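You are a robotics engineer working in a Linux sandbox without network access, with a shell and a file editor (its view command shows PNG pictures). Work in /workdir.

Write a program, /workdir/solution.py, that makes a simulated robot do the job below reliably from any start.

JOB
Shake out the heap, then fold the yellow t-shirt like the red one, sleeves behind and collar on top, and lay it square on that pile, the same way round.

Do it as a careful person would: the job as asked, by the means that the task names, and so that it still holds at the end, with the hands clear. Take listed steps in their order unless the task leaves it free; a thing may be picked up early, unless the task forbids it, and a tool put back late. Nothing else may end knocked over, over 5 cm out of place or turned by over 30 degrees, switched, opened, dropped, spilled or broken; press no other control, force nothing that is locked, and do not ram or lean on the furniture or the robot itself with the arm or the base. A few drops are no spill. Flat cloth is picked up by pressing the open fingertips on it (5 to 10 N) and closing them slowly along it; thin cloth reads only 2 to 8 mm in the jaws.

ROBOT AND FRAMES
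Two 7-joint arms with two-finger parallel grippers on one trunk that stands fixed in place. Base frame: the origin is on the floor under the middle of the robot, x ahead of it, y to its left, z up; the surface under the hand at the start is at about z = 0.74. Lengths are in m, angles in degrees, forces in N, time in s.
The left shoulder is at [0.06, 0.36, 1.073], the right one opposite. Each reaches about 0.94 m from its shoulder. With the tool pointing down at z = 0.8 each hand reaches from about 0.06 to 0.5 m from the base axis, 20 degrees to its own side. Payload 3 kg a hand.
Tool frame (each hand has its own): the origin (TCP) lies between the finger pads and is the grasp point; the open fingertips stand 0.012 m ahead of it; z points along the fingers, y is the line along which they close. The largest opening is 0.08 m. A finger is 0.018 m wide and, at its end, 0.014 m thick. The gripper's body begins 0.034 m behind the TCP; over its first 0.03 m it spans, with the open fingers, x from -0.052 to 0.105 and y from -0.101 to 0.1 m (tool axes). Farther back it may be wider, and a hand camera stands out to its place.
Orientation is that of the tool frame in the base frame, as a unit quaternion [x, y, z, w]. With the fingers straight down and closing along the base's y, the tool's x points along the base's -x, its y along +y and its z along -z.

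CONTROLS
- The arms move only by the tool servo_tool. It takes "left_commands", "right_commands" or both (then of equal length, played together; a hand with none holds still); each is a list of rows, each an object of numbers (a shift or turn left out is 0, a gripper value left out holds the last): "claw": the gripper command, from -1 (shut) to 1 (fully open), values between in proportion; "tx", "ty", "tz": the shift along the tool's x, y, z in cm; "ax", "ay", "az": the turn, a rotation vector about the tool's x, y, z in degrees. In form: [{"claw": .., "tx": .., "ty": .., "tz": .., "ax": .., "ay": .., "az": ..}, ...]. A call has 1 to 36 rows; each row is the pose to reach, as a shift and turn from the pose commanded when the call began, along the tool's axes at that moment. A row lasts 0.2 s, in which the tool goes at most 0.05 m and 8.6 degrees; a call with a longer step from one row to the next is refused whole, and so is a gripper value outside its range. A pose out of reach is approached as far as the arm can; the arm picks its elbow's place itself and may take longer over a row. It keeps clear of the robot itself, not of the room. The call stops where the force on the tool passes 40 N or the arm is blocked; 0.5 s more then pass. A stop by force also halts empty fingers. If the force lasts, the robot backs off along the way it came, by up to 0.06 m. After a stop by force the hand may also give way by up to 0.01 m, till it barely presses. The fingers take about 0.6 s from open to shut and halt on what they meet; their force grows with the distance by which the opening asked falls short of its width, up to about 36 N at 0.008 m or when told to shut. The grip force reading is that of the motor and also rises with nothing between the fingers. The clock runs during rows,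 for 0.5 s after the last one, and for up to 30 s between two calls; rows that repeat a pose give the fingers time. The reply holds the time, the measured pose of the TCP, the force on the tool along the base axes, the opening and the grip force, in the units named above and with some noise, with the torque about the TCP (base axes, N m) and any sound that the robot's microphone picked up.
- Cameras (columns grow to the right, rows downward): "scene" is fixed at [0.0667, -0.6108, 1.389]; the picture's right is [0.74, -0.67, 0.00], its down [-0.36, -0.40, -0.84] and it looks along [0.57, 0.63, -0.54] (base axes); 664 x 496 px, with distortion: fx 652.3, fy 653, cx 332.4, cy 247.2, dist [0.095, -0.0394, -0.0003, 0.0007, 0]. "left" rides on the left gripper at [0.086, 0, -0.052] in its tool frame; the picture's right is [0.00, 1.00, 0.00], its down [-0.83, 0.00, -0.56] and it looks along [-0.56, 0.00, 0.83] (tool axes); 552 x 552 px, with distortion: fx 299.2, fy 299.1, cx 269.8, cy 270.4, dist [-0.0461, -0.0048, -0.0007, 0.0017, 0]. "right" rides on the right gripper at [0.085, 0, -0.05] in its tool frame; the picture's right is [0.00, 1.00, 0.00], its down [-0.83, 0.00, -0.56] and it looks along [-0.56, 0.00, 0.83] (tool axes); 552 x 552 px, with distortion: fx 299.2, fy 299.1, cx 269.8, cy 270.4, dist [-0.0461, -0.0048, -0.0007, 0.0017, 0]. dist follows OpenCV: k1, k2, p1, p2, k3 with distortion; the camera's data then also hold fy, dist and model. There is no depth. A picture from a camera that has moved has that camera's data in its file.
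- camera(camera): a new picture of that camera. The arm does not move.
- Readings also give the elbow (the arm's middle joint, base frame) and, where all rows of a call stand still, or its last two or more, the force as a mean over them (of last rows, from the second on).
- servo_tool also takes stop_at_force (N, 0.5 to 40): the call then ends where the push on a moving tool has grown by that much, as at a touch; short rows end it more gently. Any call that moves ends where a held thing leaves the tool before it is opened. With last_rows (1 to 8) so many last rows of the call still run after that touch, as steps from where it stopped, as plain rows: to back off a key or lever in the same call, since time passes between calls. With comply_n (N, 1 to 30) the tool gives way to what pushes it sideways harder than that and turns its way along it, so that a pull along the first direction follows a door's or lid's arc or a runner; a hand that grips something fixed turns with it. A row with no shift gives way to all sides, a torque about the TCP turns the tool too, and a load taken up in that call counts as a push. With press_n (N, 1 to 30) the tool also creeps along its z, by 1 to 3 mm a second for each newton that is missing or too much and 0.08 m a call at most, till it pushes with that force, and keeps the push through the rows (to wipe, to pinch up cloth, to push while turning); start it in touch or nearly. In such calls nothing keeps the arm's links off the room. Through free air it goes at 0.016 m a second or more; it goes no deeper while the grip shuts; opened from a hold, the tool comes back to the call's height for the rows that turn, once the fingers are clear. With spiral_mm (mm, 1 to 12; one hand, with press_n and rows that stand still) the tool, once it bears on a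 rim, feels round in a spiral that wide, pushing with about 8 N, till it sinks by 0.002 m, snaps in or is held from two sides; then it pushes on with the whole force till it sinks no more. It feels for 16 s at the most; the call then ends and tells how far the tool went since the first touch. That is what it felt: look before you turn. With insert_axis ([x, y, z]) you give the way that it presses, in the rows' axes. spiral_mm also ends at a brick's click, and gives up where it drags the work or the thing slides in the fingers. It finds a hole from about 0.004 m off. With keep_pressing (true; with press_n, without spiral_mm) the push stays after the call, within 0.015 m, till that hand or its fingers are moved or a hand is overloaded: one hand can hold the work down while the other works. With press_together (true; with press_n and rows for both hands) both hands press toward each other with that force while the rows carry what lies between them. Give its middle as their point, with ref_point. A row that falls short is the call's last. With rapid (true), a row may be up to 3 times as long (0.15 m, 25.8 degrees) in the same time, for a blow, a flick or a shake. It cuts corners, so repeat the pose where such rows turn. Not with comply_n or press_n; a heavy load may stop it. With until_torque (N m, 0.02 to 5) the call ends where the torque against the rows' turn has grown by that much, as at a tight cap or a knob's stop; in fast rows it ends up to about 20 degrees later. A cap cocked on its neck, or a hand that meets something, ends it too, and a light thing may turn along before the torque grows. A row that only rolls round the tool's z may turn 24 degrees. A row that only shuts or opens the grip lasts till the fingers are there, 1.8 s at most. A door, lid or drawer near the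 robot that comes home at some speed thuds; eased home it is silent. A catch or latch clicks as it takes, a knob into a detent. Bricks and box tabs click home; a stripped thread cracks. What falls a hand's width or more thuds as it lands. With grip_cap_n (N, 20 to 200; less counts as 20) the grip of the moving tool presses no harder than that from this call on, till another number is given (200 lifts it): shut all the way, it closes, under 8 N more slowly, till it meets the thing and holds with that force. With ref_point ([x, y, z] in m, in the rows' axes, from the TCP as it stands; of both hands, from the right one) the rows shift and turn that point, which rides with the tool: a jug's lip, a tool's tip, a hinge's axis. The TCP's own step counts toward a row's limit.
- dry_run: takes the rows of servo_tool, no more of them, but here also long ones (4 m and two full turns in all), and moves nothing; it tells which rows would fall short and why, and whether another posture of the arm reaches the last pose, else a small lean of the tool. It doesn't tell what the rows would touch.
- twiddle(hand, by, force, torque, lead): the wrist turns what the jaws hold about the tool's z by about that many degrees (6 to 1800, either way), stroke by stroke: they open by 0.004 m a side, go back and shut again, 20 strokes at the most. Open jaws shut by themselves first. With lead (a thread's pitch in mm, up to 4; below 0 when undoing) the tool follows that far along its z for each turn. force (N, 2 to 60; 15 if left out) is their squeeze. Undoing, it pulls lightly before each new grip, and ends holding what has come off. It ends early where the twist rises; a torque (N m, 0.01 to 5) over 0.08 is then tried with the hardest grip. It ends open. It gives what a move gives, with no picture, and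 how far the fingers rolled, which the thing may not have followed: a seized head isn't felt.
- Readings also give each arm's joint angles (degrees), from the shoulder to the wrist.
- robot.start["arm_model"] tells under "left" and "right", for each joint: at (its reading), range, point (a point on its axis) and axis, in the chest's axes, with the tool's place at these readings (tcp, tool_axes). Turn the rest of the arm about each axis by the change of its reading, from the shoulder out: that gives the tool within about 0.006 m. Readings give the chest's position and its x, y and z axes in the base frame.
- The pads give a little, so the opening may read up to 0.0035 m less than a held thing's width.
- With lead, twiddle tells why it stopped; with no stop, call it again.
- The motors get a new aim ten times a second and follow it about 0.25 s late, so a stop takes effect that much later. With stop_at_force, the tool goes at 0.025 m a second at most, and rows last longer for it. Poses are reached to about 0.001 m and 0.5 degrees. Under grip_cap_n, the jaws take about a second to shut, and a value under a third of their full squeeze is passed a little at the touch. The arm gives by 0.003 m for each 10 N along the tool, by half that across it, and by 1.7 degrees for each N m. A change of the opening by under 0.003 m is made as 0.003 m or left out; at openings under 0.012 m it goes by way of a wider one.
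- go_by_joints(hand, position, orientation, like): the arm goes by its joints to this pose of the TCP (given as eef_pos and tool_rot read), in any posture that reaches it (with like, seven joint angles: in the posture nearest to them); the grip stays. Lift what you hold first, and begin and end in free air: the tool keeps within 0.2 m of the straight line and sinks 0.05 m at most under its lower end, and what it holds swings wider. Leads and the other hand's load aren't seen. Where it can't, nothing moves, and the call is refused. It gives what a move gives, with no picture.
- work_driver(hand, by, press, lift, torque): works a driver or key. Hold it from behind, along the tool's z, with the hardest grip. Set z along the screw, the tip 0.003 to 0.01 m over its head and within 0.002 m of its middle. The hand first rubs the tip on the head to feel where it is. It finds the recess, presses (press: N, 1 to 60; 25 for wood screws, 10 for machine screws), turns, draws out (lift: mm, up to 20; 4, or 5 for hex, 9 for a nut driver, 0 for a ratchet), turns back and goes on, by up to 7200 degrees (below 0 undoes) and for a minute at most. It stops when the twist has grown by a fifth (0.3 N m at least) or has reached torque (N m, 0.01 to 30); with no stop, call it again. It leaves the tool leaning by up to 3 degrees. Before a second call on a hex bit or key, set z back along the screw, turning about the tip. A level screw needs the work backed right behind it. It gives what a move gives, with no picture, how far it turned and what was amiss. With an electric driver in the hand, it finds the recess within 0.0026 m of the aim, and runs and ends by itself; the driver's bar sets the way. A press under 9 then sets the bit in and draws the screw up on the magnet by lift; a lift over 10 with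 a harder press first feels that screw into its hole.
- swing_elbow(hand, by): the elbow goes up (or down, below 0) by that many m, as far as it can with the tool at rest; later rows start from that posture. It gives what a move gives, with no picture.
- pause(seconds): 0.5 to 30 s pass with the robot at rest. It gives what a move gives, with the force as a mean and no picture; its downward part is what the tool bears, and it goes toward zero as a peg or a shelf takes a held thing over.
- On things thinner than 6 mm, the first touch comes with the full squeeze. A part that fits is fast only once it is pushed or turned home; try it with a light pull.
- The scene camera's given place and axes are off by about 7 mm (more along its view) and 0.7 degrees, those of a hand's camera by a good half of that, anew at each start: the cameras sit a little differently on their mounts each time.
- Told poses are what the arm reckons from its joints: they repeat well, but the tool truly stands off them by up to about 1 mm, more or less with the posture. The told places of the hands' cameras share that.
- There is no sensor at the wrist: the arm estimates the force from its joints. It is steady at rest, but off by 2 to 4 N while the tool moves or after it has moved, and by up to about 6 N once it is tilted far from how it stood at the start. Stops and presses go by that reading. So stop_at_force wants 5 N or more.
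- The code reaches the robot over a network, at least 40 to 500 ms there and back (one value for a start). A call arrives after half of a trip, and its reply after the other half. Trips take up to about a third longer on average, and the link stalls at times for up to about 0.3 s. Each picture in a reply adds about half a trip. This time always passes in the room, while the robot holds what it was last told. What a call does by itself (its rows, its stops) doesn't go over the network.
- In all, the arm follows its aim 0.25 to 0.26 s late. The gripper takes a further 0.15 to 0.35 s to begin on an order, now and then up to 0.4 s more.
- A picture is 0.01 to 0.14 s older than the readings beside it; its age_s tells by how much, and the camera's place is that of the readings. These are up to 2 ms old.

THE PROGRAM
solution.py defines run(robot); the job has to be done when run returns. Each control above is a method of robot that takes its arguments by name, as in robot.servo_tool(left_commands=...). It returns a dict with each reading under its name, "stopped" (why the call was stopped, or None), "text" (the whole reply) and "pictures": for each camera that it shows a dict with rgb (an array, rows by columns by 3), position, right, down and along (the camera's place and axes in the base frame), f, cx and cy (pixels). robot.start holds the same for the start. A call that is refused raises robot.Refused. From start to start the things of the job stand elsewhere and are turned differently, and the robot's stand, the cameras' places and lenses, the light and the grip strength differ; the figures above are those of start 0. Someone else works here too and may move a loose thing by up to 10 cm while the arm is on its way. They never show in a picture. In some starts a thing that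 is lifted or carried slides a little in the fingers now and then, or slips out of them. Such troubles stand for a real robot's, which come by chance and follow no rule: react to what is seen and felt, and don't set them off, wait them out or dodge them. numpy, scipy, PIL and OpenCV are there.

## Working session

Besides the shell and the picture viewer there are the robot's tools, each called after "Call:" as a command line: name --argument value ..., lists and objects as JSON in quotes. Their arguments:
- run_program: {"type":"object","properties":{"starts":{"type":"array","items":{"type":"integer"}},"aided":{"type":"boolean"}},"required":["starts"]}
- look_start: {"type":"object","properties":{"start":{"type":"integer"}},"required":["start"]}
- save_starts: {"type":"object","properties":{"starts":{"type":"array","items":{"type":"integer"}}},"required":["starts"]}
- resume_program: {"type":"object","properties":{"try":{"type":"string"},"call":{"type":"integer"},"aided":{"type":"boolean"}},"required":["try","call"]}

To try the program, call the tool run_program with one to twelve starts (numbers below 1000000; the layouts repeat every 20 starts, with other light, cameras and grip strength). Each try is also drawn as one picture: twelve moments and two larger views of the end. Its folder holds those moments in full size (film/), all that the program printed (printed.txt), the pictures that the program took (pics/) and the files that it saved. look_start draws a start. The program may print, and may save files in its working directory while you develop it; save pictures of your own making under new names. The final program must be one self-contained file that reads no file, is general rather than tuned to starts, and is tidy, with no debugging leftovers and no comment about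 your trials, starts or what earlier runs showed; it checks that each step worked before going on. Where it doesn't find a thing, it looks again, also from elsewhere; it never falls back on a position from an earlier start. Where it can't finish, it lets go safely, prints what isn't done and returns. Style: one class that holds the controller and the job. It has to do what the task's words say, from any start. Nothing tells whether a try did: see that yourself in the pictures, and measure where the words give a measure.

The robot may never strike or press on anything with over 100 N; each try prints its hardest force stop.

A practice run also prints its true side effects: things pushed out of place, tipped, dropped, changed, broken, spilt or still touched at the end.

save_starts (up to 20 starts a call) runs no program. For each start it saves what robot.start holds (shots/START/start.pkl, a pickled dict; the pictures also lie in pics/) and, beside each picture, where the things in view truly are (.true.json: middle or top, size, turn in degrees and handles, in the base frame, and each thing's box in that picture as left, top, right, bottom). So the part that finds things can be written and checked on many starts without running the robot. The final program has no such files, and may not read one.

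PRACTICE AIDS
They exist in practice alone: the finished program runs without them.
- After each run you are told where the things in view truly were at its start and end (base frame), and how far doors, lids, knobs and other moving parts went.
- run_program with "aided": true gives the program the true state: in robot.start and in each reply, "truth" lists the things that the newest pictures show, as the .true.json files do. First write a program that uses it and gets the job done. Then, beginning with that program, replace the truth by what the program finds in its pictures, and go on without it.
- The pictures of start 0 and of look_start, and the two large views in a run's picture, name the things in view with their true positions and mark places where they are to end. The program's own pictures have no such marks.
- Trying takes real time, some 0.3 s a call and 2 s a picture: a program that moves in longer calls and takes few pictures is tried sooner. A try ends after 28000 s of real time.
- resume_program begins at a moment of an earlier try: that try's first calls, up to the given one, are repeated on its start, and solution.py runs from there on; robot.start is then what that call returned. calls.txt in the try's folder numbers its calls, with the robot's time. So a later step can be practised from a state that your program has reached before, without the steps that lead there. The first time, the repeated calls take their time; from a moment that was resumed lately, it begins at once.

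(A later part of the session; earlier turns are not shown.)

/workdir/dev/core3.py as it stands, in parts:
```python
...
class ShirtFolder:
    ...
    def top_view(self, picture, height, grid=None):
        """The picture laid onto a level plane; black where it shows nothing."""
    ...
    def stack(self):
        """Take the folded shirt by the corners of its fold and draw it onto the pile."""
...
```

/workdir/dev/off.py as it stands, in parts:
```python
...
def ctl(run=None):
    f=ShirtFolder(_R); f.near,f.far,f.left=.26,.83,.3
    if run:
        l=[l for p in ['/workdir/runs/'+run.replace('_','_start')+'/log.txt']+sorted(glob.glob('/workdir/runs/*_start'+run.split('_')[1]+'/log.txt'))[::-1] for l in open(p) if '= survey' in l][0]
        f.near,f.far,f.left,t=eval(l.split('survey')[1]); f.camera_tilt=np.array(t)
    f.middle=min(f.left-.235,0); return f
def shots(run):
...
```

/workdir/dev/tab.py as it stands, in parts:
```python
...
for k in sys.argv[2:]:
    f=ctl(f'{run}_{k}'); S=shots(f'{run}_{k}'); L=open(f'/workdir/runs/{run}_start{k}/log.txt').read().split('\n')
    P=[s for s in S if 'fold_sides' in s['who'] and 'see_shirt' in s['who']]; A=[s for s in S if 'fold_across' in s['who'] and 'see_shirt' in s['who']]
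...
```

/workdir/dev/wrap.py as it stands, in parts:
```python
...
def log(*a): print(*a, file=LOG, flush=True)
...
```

```bash
cd /workdir && for k in 25 27 31; do echo == $k; awk '/= fetch_pile/{p=1} p{print} /check_stack/{if(p)exit}' runs/026_start$k/log.txt | cut -c1-230; done; echo == 023_27;  awk '/= fetch_pile/{p=1} p{print} /check_stack/{if(p)exit}' runs/023_start27/log.txt | cut -c1-230
```

```text
== 25
  = fetch_pile  None
123 look/see_shirt/stack t=253.2 r=1818 L[0.38,0.42,1.1] F[1.0,-2.7,-0.6] g80.0 j16,-17 R[0.507,-0.04,1.229] F[-0.5,-0.7,0.3] g79.7 j37,9 
124 CAM 29 right look/see_shirt/stack 0.26 top 0.781 [[0.676, -0.013, 0.752], [0.721, -0.027, 0.754], [0.664, -0.045, 0.754], [0.649, 0.017, 0.757]] [0.755, -0.024, 0.746]
125 get_ready/stack t=255.7 r=1822 L[0.501,0.24,0.97] F[-0.2,-0.4,-0.4] g80.0 j42,-5 R[0.501,-0.239,0.97] F[-1.4,-0.5,1.0] g79.7 j30,-2 
126 get_ready/stack t=257.4 r=1823 L[0.5,0.24,0.97] F[0.2,0.2,0.4] g80.0 j16,-0 R[0.501,-0.239,0.97] F[-2.1,-0.4,0.0] g79.7 j30,-3 
127 get_ready/stack t=261.7 r=1828 L[0.5,0.24,0.97] F[-0.6,0.5,-0.7] g80.0 j16,-0 R[0.5,-0.24,0.97] F[-1.4,-0.6,1.0] g79.7 j-82,-50 
128 pinch/stack t=263.4 r=1833 L[0.568,0.072,0.778] F[1.0,0.2,-0.5] g36.0 j23,10 R[0.549,-0.066,0.777] F[-0.8,0.0,0.7] g36.0 j-28,-64 
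129 CAM 30 left has_moved/pinch/stack 0.26 top 0.781 [[0.676, -0.013, 0.753], [0.721, -0.027, 0.755], [0.663, -0.045, 0.754], [0.649, 0.017, 0.757]] [0.755, -0.024, 0.746]
130 pinch/stack t=264.9 r=1848 L[0.567,0.073,0.764] F[1.1,-0.7,1.8] g36.0 j23,10 R[0.548,-0.066,0.765] F[-1.8,1.3,2.1] g36.0 j-26,-66 
131 pinch/stack t=268.7 r=1916 L[0.583,0.068,0.761] F[-3.4,-0.7,7.5] g7.4 j22,10 R[0.563,-0.066,0.761] F[-4.3,2.5,7.9] g7.7 j-26,-65 
132 stack t=272.5 r=2045 L[0.299,0.102,0.805] F[0.1,-2.8,2.4] g7.1 j25,36 R[0.284,-0.04,0.808] F[0.4,1.1,3.0] g4.3 j-26,-76 
133 let_go/stack t=274.8 r=2076 L[0.299,0.103,0.924] F[0.9,-1.0,-0.6] g40.3 j25,30 R[0.285,-0.04,0.927] F[0.4,-1.5,1.3] g40.3 j-60,-53 
  = stack  None
134 look/check_stack t=277.5 r=2079 L[0.381,0.42,1.099] F[-0.1,-0.7,0.1] g80.0 j-14,2 R[0.383,0.021,1.1] F[0.0,-0.3,-0.1] g80.0 j-50,-7 
== 27
  = fetch_pile  None
122 look/see_shirt/stack t=264.8 r=1841 L[0.38,0.42,1.1] F[-0.8,2.1,-1.6] g79.9 j-4,-4 R[0.553,-0.111,1.23] F[1.3,-0.5,0.7] g79.7 j22,6 
123 CAM 28 right look/see_shirt/stack 0.28 top 0.781 [[0.754, -0.044, 0.754], [0.757, -0.091, 0.752], [0.712, -0.075, 0.751], [0.717, -0.11, 0.759]] [0.797, -0.066, 0.742]
124 get_ready/stack t=267.2 r=1845 L[0.501,0.241,0.97] F[-2.5,0.9,-2.2] g79.9 j15,-0 R[0.501,-0.24,0.971] F[-0.8,-0.2,-1.2] g79.7 j19,-1 
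125 get_ready/stack t=271.4 r=1850 L[0.501,0.24,0.97] F[-0.5,1.1,-3.4] g79.9 j15,-0 R[0.5,-0.24,0.97] F[0.9,-0.3,-1.6] g79.7 j-82,-50 
126 pinch/stack t=273.3 r=1857 L[0.588,0.006,0.778] F[-0.2,1.8,-3.4] g35.5 j26,5 R[0.588,-0.135,0.777] F[-0.1,-0.1,-1.4] g35.8 j-37,-66 
127 CAM 29 left has_moved/pinch/stack 0.29 top 0.777 [[0.754, -0.044, 0.754], [0.757, -0.091, 0.752], [0.712, -0.075, 0.751], [0.717, -0.11, 0.759]] [0.797, -0.066, 0.742]
128 pinch/stack t=274.8 r=1870 L[0.589,0.006,0.765] F[-0.7,-0.5,-0.2] g35.5 j26,5 R[0.587,-0.134,0.765] F[0.4,0.2,0.5] g35.8 j-36,-67 
129 pinch/stack t=278.8 r=1954 L[0.604,0.003,0.761] F[-4.6,1.1,7.8] g6.7 j26,5 R[0.602,-0.132,0.761] F[-3.5,0.1,8.1] g6.2 j-35,-66 
130 stack t=282.6 r=2051 L[0.323,-0.0,0.805] F[1.2,-0.8,1.6] g7.0 j40,7 R[0.328,-0.142,0.807] F[1.7,0.9,2.8] g3.4 j-53,-80 
131 let_go/stack t=285.9 r=2098 L[0.323,-0.001,0.924] F[1.3,2.3,-2.3] g39.8 j37,13 R[0.327,-0.141,0.926] F[0.7,0.3,-0.8] g40.3 j-88,-49 
  = stack  None
132 look/check_stack t=288.8 r=2102 L[0.38,0.42,1.1] F[-0.9,1.8,-1.8] g79.9 j2,-8 R[0.416,-0.068,1.1] F[-0.5,0.1,1.3] g79.9 j-84,-4 
== 31
  = fetch_pile  None
123 look/see_shirt/stack t=275.8 r=1835 L[0.38,0.42,1.1] F[0.4,-2.3,0.4] g80.1 j17,-17 R[0.504,-0.04,1.229] F[-0.9,-0.6,-1.2] g80.1 j33,8 
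124 CAM 29 right look/see_shirt/stack 0.27 top 0.781 [[0.713, 0.029, 0.754], [0.714, -0.023, 0.756], [0.664, -0.017, 0.752], [0.654, -0.043, 0.766]] [0.744, 0.003, 0.742]
125 get_ready/stack t=278.5 r=1840 L[0.5,0.239,0.971] F[-1.1,-1.4,-0.2] g80.1 j42,-6 R[0.5,-0.24,0.97] F[-1.8,-1.1,-0.7] g80.1 j26,-2 
126 get_ready/stack t=280.3 r=1842 L[0.5,0.24,0.97] F[0.3,-0.4,0.6] g80.1 j16,-0 R[0.5,-0.24,0.971] F[-0.3,-0.4,0.7] g80.1 j26,-2 
127 get_ready/stack t=284.7 r=1848 L[0.5,0.24,0.97] F[0.2,-1.3,-0.5] g80.1 j16,-0 R[0.5,-0.24,0.97] F[0.3,-1.3,-1.0] g80.1 j-82,-51 
128 pinch/stack t=286.7 r=1862 L[0.546,0.076,0.777] F[-0.5,0.0,-0.2] g36.0 j23,12 R[0.545,-0.064,0.776] F[0.4,-1.1,-0.1] g36.0 j-28,-66 
129 CAM 30 left has_moved/pinch/stack 0.28 top 0.779 [[0.713, 0.029, 0.754], [0.714, -0.023, 0.757], [0.664, -0.017, 0.752], [0.653, -0.043, 0.766]] [0.744, 0.003, 0.742]
130 pinch/stack t=288.4 r=1891 L[0.547,0.076,0.765] F[-0.4,-2.0,1.2] g36.0 j23,11 R[0.545,-0.064,0.765] F[-0.5,-1.8,2.0] g36.0 j-27,-67 
131 pinch/stack t=292.4 r=1968 L[0.563,0.074,0.761] F[-4.7,-0.6,8.6] g7.7 j23,11 R[0.559,-0.062,0.761] F[-5.3,-0.1,9.0] g7.3 j-26,-66 
132 stack t=296.3 r=2030 L[0.275,0.072,0.804] F[0.9,-1.6,4.3] g7.3 j32,28 R[0.28,-0.07,0.806] F[2.3,0.2,1.4] g7.3 j-33,-81 
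133 let_go/stack t=298.7 r=2067 L[0.275,0.072,0.924] F[1.1,-0.7,0.0] g40.3 j33,27 R[0.28,-0.07,0.924] F[1.8,0.0,-1.6] g40.3 j-68,-56 
  = stack  None
134 look/check_stack t=301.7 r=2071 L[0.38,0.42,1.102] F[0.5,-0.9,1.0] g80.1 j-8,-2 R[0.371,0.005,1.1] F[-0.5,-0.6,-0.5] g80.1 j-60,-7 
== 023_27
  = fetch_pile  None
122 look/see_shirt/stack t=278.0 r=1945 L[0.38,0.42,1.099] F[-1.5,2.2,-2.0] g79.9 j2,-8 R[0.554,-0.111,1.23] F[-0.3,0.0,-0.4] g79.9 j21,6 
123 CAM 31 right look/see_shirt/stack 0.29 top 0.78 [[0.754, -0.062, 0.746], [0.747, -0.081, 0.753], [0.688, -0.077, 0.754], [0.704, -0.063, 0.745]] [0.789, -0.075, 0.742]
  = oblong  {centre=[0.686,-0.064] heading=0.425 length=0.221 widths=[0.216,0.212,0.212,0.212,0.212,0.21,0.208,0.208,0.206,0.204,0.202,0.202,0.202,0.202,0.2]}
124 get_ready/pinch/stack t=280.3 r=1948 L[0.5,0.24,0.97] F[-2.1,1.6,-2.4] g79.9 j22,-2 R[0.5,-0.24,0.971] F[0.7,0.0,0.4] g79.9 j18,-0 
125 get_ready/pinch/stack t=284.4 r=1951 L[0.5,0.24,0.97] F[-2.2,2.2,-2.5] g79.9 j22,-2 R[0.5,-0.24,0.97] F[0.1,-1.1,0.4] g79.9 j-82,-50 
126 pinch/stack t=286.4 r=1957 L[0.584,0.008,0.778] F[-1.8,1.2,-3.0] g36.5 j31,12 R[0.586,-0.136,0.778] F[0.7,0.4,0.4] g36.0 j-38,-66 
127 CAM 32 left has_moved/pinch/stack 0.29 top 0.78 [[0.754, -0.062, 0.746], [0.747, -0.081, 0.753], [0.688, -0.077, 0.754], [0.704, -0.063, 0.745]] [0.789, -0.075, 0.742]
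128 pinch/stack t=291.3 r=2017 L[0.6,0.003,0.76] F[-4.8,0.3,7.9] g7.7 j30,11 R[0.602,-0.132,0.761] F[-6.0,-1.2,8.9] g7.0 j-35,-66 
  = oblong  {centre=[0.412,-0.075] heading=2.855 length=0.214 widths=[0.162,0.164,0.164,0.166,0.166,0.168,0.17,0.17,0.17,0.17,0.172,0.172,0.17,0.172,0.172]}
129 stack t=295.1 r=2061 L[0.313,-0.009,0.805] F[0.5,-0.2,-0.4] g7.4 j45,14 R[0.32,-0.152,0.806] F[0.6,0.3,1.8] g6.7 j-55,-82 
130 let_go/stack t=300.0 r=2110 L[0.313,-0.009,0.925] F[-0.5,1.4,-4.2] g40.6 j44,12 R[0.321,-0.151,0.926] F[0.0,0.5,-0.3] g39.6 j-5,48 
  = stack  {centre=[0.412,-0.075] heading=2.855 length=0.214 widths=[0.162,0.164,0.164,0.166,0.166,0.168,0.17,0.17,0.17,0.17,0.172,0.172,0.17,0.172,0.172]}
131 look/check_stack t=302.9 r=2113 L[0.38,0.419,1.101] F[-1.6,0.2,-2.8] g79.9 j8,-12 R[0.411,-0.076,1.1] F[-1.4,0.4,0.9] g79.7 j-42,33 
```

```bash
cd /workdir && for k in 28 36; do echo == $k; grep -n -E '^  [=!]|STOP|REFUSED|reach' runs/026_start$k/log.txt | cut -c1-260 | head -60; done
```

```text
== 28
5:  = survey  [0.265,0.835,0.211,[0.008,0.009,0.0]]
10:  = restore_pile  None
13:  = flat_shirt  None
14:  = find_hem  None
23:19 pull_taut/spread/lay_flat t=40.7 r=424 L[0.465,0.189,1.17] F[-0.5,-0.6,0.7] g3.2 j17,2 R[0.464,-0.239,1.17] F[-3.8,3.3,2.4] g4.2 j-89,-38 STOP stopped in row 15 (right hand): the force on the tool changed by as much as was asked; the commanded pose now l
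24:  = pull_taut  0.416
28:  = spread [inward] [[0.324,0.182],[0.326,-0.236]]
31:  = flat_shirt  None
32:  = find_hem  [{at=[0.546,-0.224] sharp=0.548},{at=[0.564,0.078] sharp=0.646}]
41:  = pull_taut  0.304
45:  = spread [outward] [[0.71,0.127],[0.711,-0.177]]
48:  = flat_shirt  {neck=[0.283,-0.007] axis=[0.997,-0.078] length=0.424}
51:  = neckline  0.063
52:  = find_hem  None
61:  = pull_taut  0.304
65:  = spread [sideways] [[0.351,0.031],[0.655,0.03]]
68:  = flat_shirt  None
69:  = find_hem  None
77:  = pull_taut  0.303
81:  = spread [outward] [[0.708,0.126],[0.707,-0.175]]
84:  = flat_shirt  {neck=[0.286,-0.021] axis=[1.0,0.002] length=0.430}
87:  = neckline  0.016
88:  = lay_flat  {neck=[0.286,-0.021] axis=[1.0,0.002] length=0.430 turned=True}
121:  = fold_sides  None
124:  = check_shape  {centre=[0.507,-0.019] heading=0.725 length=0.432 limits=93,94,94,93,93,90,85,81|99,90,92,93,93,90,87,79 mask=mask}
136:  = check_shape  {centre=[0.636,-0.009] heading=8.037 length=0.225 limits=98,95,94,95,96,95,98,103|95,95,96,95,96,97,100,97 mask=mask}
137:  = fold_across  {centre=[0.636,-0.009] heading=8.037 length=0.225 limits=98,95,94,95,96,95,98,103|95,95,96,95,96,97,100,97 mask=mask}
150:  = fetch_pile  None
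176:  ! stack the folded shirt cannot be picked up
179:  = uncover_pile  None
192:  = restore_pile  None
195:  = flat_shirt  None
196:  = find_hem  None
205:173 pull_taut/spread/lay_flat t=385.4 r=2538 L[0.464,0.128,1.168] F[0.9,-0.9,0.3] g3.2 j24,2 R[0.464,-0.178,1.168] F[-0.3,5.2,1.1] g2.2 j-80,-38 STOP stopped in row 5 (left hand): the force on the tool changed by as much as was asked; the commanded pose no
206:  = pull_taut  0.294
210:  = spread [inward] [[0.326,0.123],[0.325,-0.173]]
213:  = flat_shirt  None
214:  = find_hem  None
== 36
5:  = survey  [0.313,0.881,0.261,[-0.009,-0.001,0.0]]
8:  = restore_pile  None
11:  = flat_shirt  None
12:  = find_hem  None
21:17 pull_taut/spread/lay_flat t=32.6 r=306 L[0.513,0.219,1.171] F[0.8,-3.6,0.8] g3.6 j15,1 R[0.512,-0.219,1.17] F[0.6,3.3,1.3] g3.6 j-80,-39 STOP stopped in row 14 (right hand): the force on the tool changed by as much as was asked; the commanded pose now li
22:  = pull_taut  0.427
26:  = spread [inward] [[0.373,0.213],[0.373,-0.212]]
29:  = flat_shirt  None
30:  = find_hem  [{at=[0.638,-0.168] sharp=0.615},{at=[0.636,0.14] sharp=0.677}]
38:  = pull_taut  0.304
42:  = spread [outward] [[0.758,0.152],[0.759,-0.152]]
45:  = flat_shirt  {neck=[0.327,0.005] axis=[1.0,-0.011] length=0.421}
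48:  = neckline  0.111
49:  = find_hem  None
58:  = pull_taut  0.304
62:  = spread [sideways] [[0.4,0.032],[0.703,0.032]]
65:  = flat_shirt  None
66:  = find_hem  None
75:  = pull_taut  0.304
79:  = spread [outward] [[0.759,0.152],[0.757,-0.153]]
82:  = flat_shirt  {neck=[0.343,-0.002] axis=[1.0,0.013] length=0.408}
85:  = neckline  0.021
86:  = lay_flat  {neck=[0.343,-0.002] axis=[1.0,0.013] length=0.408 turned=True}
119:  = fold_sides  None
122:  ! check_shape the fold is not square
123:  ! fold_across the fold is not square
126:  = uncover_pile  None
127:  = restore_pile  None
130:  = flat_shirt  None
131:  = find_hem  None
138:109 pull_taut/spread/lay_flat t=199.3 r=1693 L[0.515,0.227,1.168] F[2.0,-3.5,1.8] g3.1 j14,1 R[0.514,-0.226,1.169] F[-0.7,2.6,1.0] g5.0 j27,-3 STOP stopped in row 5 (right hand): the force on the tool changed by as much as was asked; the commanded pose now
139:  = pull_taut  0.441
143:  = spread [inward] [[0.372,0.22],[0.372,-0.219]]
146:  = flat_shirt  None
147:  = find_hem  None
155:  = pull_taut  0.499
159:  = spread [inward] [[0.374,0.23],[0.374,-0.268]]
162:  = flat_shirt  None
163:  = find_hem  None
170:133 pull_taut/spread/lay_flat t=249.7 r=2119 L[0.514,0.235,1.17] F[0.1,-4.3,1.0] g4.3 j13,1 R[0.513,-0.236,1.169] F[0.0,3.8,1.2] g3.6 j23,-2 STOP stopped in row 7 (left hand): the force on the tool changed by as much as was asked; the commanded pose now li
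171:  = pull_taut  0.459
175:  = spread [inward] [[0.373,0.231],[0.372,-0.229]]
178:  = flat_shirt  None
179:  = find_hem  [{at=[0.65,-0.114] sharp=0.678},{at=[0.604,0.194] sharp=0.678}]
188:  = pull_taut  0.304
192:  = spread [outward] [[0.759,0.15],[0.757,-0.15]]
195:  = flat_shirt  {neck=[0.323,0.005] axis=[1.0,-0.011] length=0.423}
198:  = neckline  0.009
199:  = lay_flat  {neck=[0.323,0.005] axis=[1.0,-0.011] length=0.423 turned=False}
232:  = fold_sides  None
235:  = check_shape  {centre=[0.543,0.001] heading=-0.943 length=0.428 limits=92,91,90,92,95,94,89,80|90,93,92,94,93,92,89,82 mask=mask}
246:  = check_shape  {centre=[0.667,-0.003] heading=-4.628 length=0.212 limits=94,93,91,90,90,90,89,89|95,93,92,90,89,89,88,90 mask=mask}
247:  = fold_across  {centre=[0.667,-0.003] heading=-4.628 length=0.212 limits=94,93,91,90,90,90,89,89|95,93,92,90,89,89,88,90 mask=mask}
```

```bash
cd /workdir && cat dev/st.py; sed -n 150,177p runs/026_start28/log.txt | cut -c1-220; for k in 22 23 25 26 27 29 30 31 32 38; do echo -n "$k: "; grep -E '^[0-9]+ (pinch/)?stack' runs/026_start$k/log.txt | tail -2 | grep -o 'g[0-9.]*' | tr '\n' ' '; echo; done;  for k in 20 21 22 23 24 27 30 34 35 37; do echo -n "$k: "; grep -E '^[0-9]+ (pinch/)?stack' runs/023_start$k/log.txt | tail -2 | grep -o 'g[0-9.]*' | tr '\n' ' '; echo; done
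```

```text
"""st.py run who res_mm starts... -> one row per start of overview pictures taken within `who`"""
import sys,os; sys.path.insert(0,'/workdir/dev')
from off import *
run,who,res=sys.argv[1],sys.argv[2].split(','),float(sys.argv[3])/1000
R=[]; N=int(os.environ.get('N',4)); per=int(os.environ.get('PER',1)); W=float(os.environ.get('W',.23)); first=int(os.environ.get('FIRST',0))
for k in sys.argv[4:]:
    f=ctl(f'{run}_{k}'); T=[]
    g=np.stack(np.meshgrid(np.arange(f.near+.5,f.near-.03,-res)[:int(.52/res)],np.arange(f.middle+W,f.middle-W-.01,-res)[:int(2*W/res)],indexing='ij'),-1)
    for s in [s for s in shots(f'{run}_{k}') if any(w in s['who'] for w in who) and 'see_shirt' in s['who']][first:][:N]:
        t=f.top_view(s['pic'],.008,g); t=(t*min(1.3,215/np.percentile(t[...,0],97))).clip(0,255).astype('u1'); cv2.putText(t,f"{k}:{s['n']}",(3,14),0,.5,(255,255,255),1); T.append(t)
    T+=[np.zeros(g.shape[:2]+(3,),'u1')]*(N-len(T)); R.append(np.hstack(T))
while len(R)%per: R.append(R[0]*0)
Image.fromarray(np.vstack([np.hstack(R[i:i+per]) for i in range(0,len(R),per)])).save('/workdir/pics/m.png')
  = fetch_pile  None
124 look/see_shirt/stack t=277.8 r=1972 L[0.38,0.419,1.1] F[-1.6,1.8,1.0] g79.8 j2,-8 R[0.505,-0.065,1.229] F[-1.0,2.2,2.1] g79.5 j26,8 
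125 CAM 29 right look/see_shirt/stack 0.29 top 0.786 [[0.706, -0.018, 0.747], [0.707, -0.036, 0.746], [0.667, -0.043, 0.755], [0.697, -0.011, 0.748]] [0.742, 0.007, 0.755]
126 get_ready/stack t=280.6 r=1976 L[0.499,0.24,0.97] F[-0.8,0.4,0.0] g79.8 j23,-1 R[0.5,-0.24,0.97] F[0.3,2.7,0.3] g79.5 j20,-1 
127 get_ready/stack t=285.3 r=1980 L[0.499,0.24,0.97] F[-1.0,0.7,-0.5] g79.8 j23,-1 R[0.5,-0.241,0.97] F[-0.7,1.9,2.7] g79.5 j-82,-51 
128 pinch/stack t=287.1 r=1989 L[0.526,0.047,0.777] F[-1.3,1.8,0.4] g35.5 j31,15 R[0.545,-0.091,0.777] F[-1.7,1.3,0.8] g35.8 j-34,-68 
129 CAM 30 left has_moved/pinch/stack 0.29 top 0.786 [[0.706, -0.018, 0.747], [0.707, -0.036, 0.746], [0.667, -0.043, 0.755], [0.697, -0.011, 0.748]] [0.742, 0.007, 0.755]
130 pinch/stack t=288.9 r=2010 L[0.526,0.047,0.764] F[-1.6,2.6,2.5] g35.5 j30,15 R[0.546,-0.092,0.765] F[-1.9,1.2,1.5] g35.8 j-33,-69 
131 pinch/stack t=293.0 r=2059 L[0.542,0.047,0.761] F[-4.4,0.7,7.2] g0.0 j29,15 R[0.561,-0.087,0.761] F[-4.5,1.7,7.5] g8.5 j-31,-69 
132 let_go/pinch/stack t=295.4 r=2089 L[0.542,0.048,0.878] F[-0.5,0.9,1.1] g33.9 j31,12 R[0.562,-0.088,0.877] F[-2.0,2.7,0.9] g34.4 j-41,-56 
133 look/see_shirt/stack t=298.5 r=2092 L[0.38,0.42,1.101] F[-0.3,1.5,-0.1] g79.5 j5,-10 R[0.505,-0.062,1.23] F[-1.4,3.0,-1.9] g79.7 j-38,-8 
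134 CAM 31 right look/see_shirt/stack 0.29 top 0.783 [[0.717, -0.016, 0.747], [0.717, -0.035, 0.746], [0.679, -0.041, 0.755], [0.707, -0.01, 0.748]] [0.752, 0.011, 0.753]
135 get_ready/stack t=301.2 r=2096 L[0.501,0.241,0.969] F[-0.5,0.6,0.2] g79.5 j26,-2 R[0.5,-0.24,0.971] F[-2.4,4.3,0.3] g79.7 j-81,-53 
136 pinch/stack t=303.0 r=2102 L[0.539,0.048,0.777] F[-1.9,-0.6,2.0] g36.0 j33,18 R[0.56,-0.091,0.776] F[-1.8,1.3,1.7] g36.5 j-35,-71 
137 CAM 32 left has_moved/pinch/stack 0.29 top 0.783 [[0.717, -0.016, 0.747], [0.717, -0.035, 0.746], [0.679, -0.041, 0.755], [0.707, -0.01, 0.748]] [0.752, 0.011, 0.753]
138 pinch/stack t=304.8 r=2111 L[0.538,0.048,0.765] F[-0.9,1.5,1.7] g36.0 j32,18 R[0.56,-0.09,0.764] F[-0.4,1.2,1.9] g36.5 j-34,-72 
139 pinch/stack t=308.8 r=2167 L[0.553,0.048,0.761] F[-3.3,-0.4,6.5] g0.0 j32,18 R[0.575,-0.086,0.76] F[-6.5,0.9,7.1] g8.3 j-32,-71 
140 let_go/pinch/stack t=311.4 r=2194 L[0.554,0.049,0.879] F[-1.8,1.7,2.0] g33.9 j33,14 R[0.576,-0.086,0.877] F[-2.6,2.1,1.2] g34.4 j-41,-60 
141 look/see_shirt/stack t=314.7 r=2198 L[0.38,0.419,1.102] F[-0.8,-0.3,1.6] g80.0 j8,-11 R[0.504,-0.062,1.23] F[0.4,3.0,1.2] g79.8 j-39,-10 
142 CAM 33 right look/see_shirt/stack 0.29 top 0.781 [[0.726, -0.013, 0.747], [0.727, -0.033, 0.746], [0.689, -0.039, 0.755], [0.717, -0.008, 0.748]] [0.76, 0.014, 0.752]
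143 get_ready/stack t=317.3 r=2202 L[0.501,0.24,0.97] F[-1.3,0.5,2.0] g80.0 j29,-3 R[0.499,-0.241,0.97] F[-2.8,2.3,2.4] g79.8 j-80,-56 
144 pinch/stack t=319.3 r=2209 L[0.547,0.049,0.778] F[-2.4,1.2,1.2] g35.8 j35,22 R[0.571,-0.088,0.777] F[-2.2,2.7,1.5] g36.3 j-36,-74 
145 CAM 34 left has_moved/pinch/stack 0.29 top 0.781 [[0.726, -0.013, 0.747], [0.727, -0.033, 0.746], [0.689, -0.039, 0.755], [0.717, -0.008, 0.748]] [0.76, 0.014, 0.752]
146 pinch/stack t=321.1 r=2220 L[0.547,0.05,0.765] F[-2.1,1.8,2.0] g35.8 j34,22 R[0.57,-0.089,0.764] F[-1.4,2.1,1.8] g36.3 j-35,-75 
147 pinch/stack t=325.2 r=2269 L[0.562,0.051,0.761] F[-4.6,-0.2,7.5] g0.0 j33,21 R[0.584,-0.085,0.761] F[-5.2,0.4,8.1] g8.2 j-34,-74 
148 let_go/pinch/stack t=328.4 r=2294 L[0.562,0.051,0.878] F[-2.4,0.3,0.8] g33.9 j36,16 R[0.585,-0.086,0.878] F[-2.0,2.7,0.2] g34.2 j-41,-63 
  ! stack the folded shirt cannot be picked up
149 look/uncover_pile/restore_pile t=331.4 r=2298 L[0.38,0.42,1.1] F[-0.8,-0.2,1.1] g79.8 j10,-13 R[0.363,-0.048,1.101] F[-1.1,1.9,0.5] g79.7 j-68,-16 
22: g6.8 g7.6 g6.8 g4.4 
23: g7.8 g2.0 g4.6 g2.0 
25: g7.4 g7.7 g7.1 g4.3 
26: g5.9 g7.0 g3.2 g4.3 
27: g6.7 g6.2 g7.0 g3.4 
29: g7.6 g6.2 g7.3 g3.2 
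30: g8.0 g7.3 g8.0 g4.7 
31: g7.7 g7.3 g7.3 g7.3 
32: g1.3 g8.3 g1.3 g7.7 
38: g7.4 g2.4 g7.4 g2.4 
20: g7.4 g5.8 g6.7 g3.4 
21: g5.1 g6.6 g5.1 g6.6 
22: g8.0 g5.6 g7.6 g3.6 
23: g3.2 g7.8 g3.2 g4.1 
24: g7.9 g6.6 g7.6 g7.3 
27: g7.7 g7.0 g7.4 g6.7 
30: g7.0 g8.3 g6.5 g5.5 
34: g5.2 g7.0 g5.2 g6.8 
35: g8.7 g7.2 g7.5 g4.2 
37: g6.7 g7.8 g6.7 g7.0 
```

```bash
cd /workdir && N=2 PER=4 W=0.16 python dev/st.py 026 fold_across 1.7 22 23 25 26 27 28 29 30 31 32 36 38
```

```text
(no output)
```

View /workdir/pics/m.png

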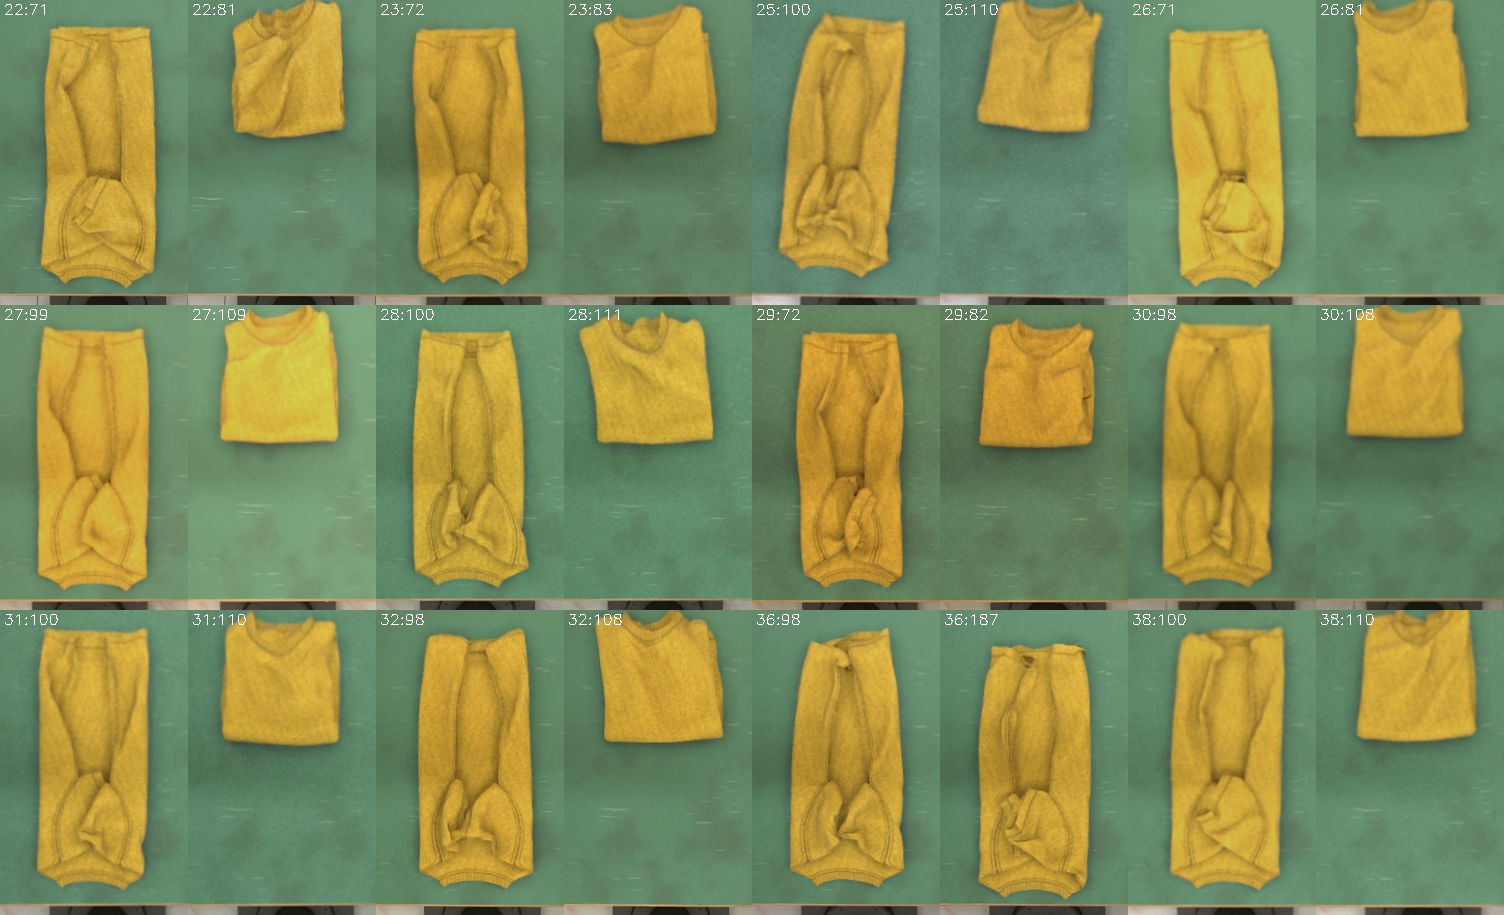

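```bash
cd /workdir && cat > dev/rec.py <<'EOF'
"""rec.py run res starts -> lay_flat overviews after the first failure"""
import sys,os,re; sys.path.insert(0,'/workdir/dev')
from off import *
run,res=sys.argv[1],float(sys.argv[2])/1000; R=[]; N=int(os.environ.get('N',7)); W=.3; per=int(os.environ.get('PER',1))
for k in sys.argv[3:]:
    f=ctl(f'{run}_{k}'); T=[]; n=0
    for l in open(f'/workdir/runs/{run}_start{k}/log.txt'):
        if l.startswith('  !'): break
        if l[0].isdigit(): n=int(l.split()[0])
    g=np.stack(np.meshgrid(np.arange(f.near+.53,f.near-.05,-res)[:int(.56/res)],np.arange(f.middle+W,f.middle-W-.01,-res)[:int(2*W/res)],indexing='ij'),-1)
    for s in [s for s in shots(f'{run}_{k}') if 'lay_flat' in s['who'] and 'see_shirt' in s['who'] and s['n']>n][int(os.environ.get('FIRST',0)):][:N]:
        t=f.top_view(s['pic'],.008,g); t=(t*min(1.3,215/np.percentile(t[...,0],97))).clip(0,255).astype('u1'); cv2.putText(t,f"{k}:{s['n']}",(3,14),0,.5,(255,255,255),1); T.append(t)
    T+=[np.zeros(g.shape[:2]+(3,),'u1')]*(N-len(T)); R.append(np.hstack(T))
while len(R)%per: R.append(R[0]*0)
Image.fromarray(np.vstack([np.hstack(R[i:i+per]) for i in range(0,len(R),per)])).save('/workdir/pics/m.png')
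EOF
N=6 python dev/rec.py 026 2.6 22 23 26 29 36 30; python - <<'EOF'
import sys; sys.path.insert(0,'/workdir/dev')
from off import *
T=[[s for s in shots('026_'+k) if 'stack' in s['who'] and 'has_moved' in s['who']][0]['pic']['rgb'] for k in ('27','28','32')]
Image.fromarray(np.hstack(T)).save('/workdir/pics/n.png')
EOF
```

```text
(no output)
```

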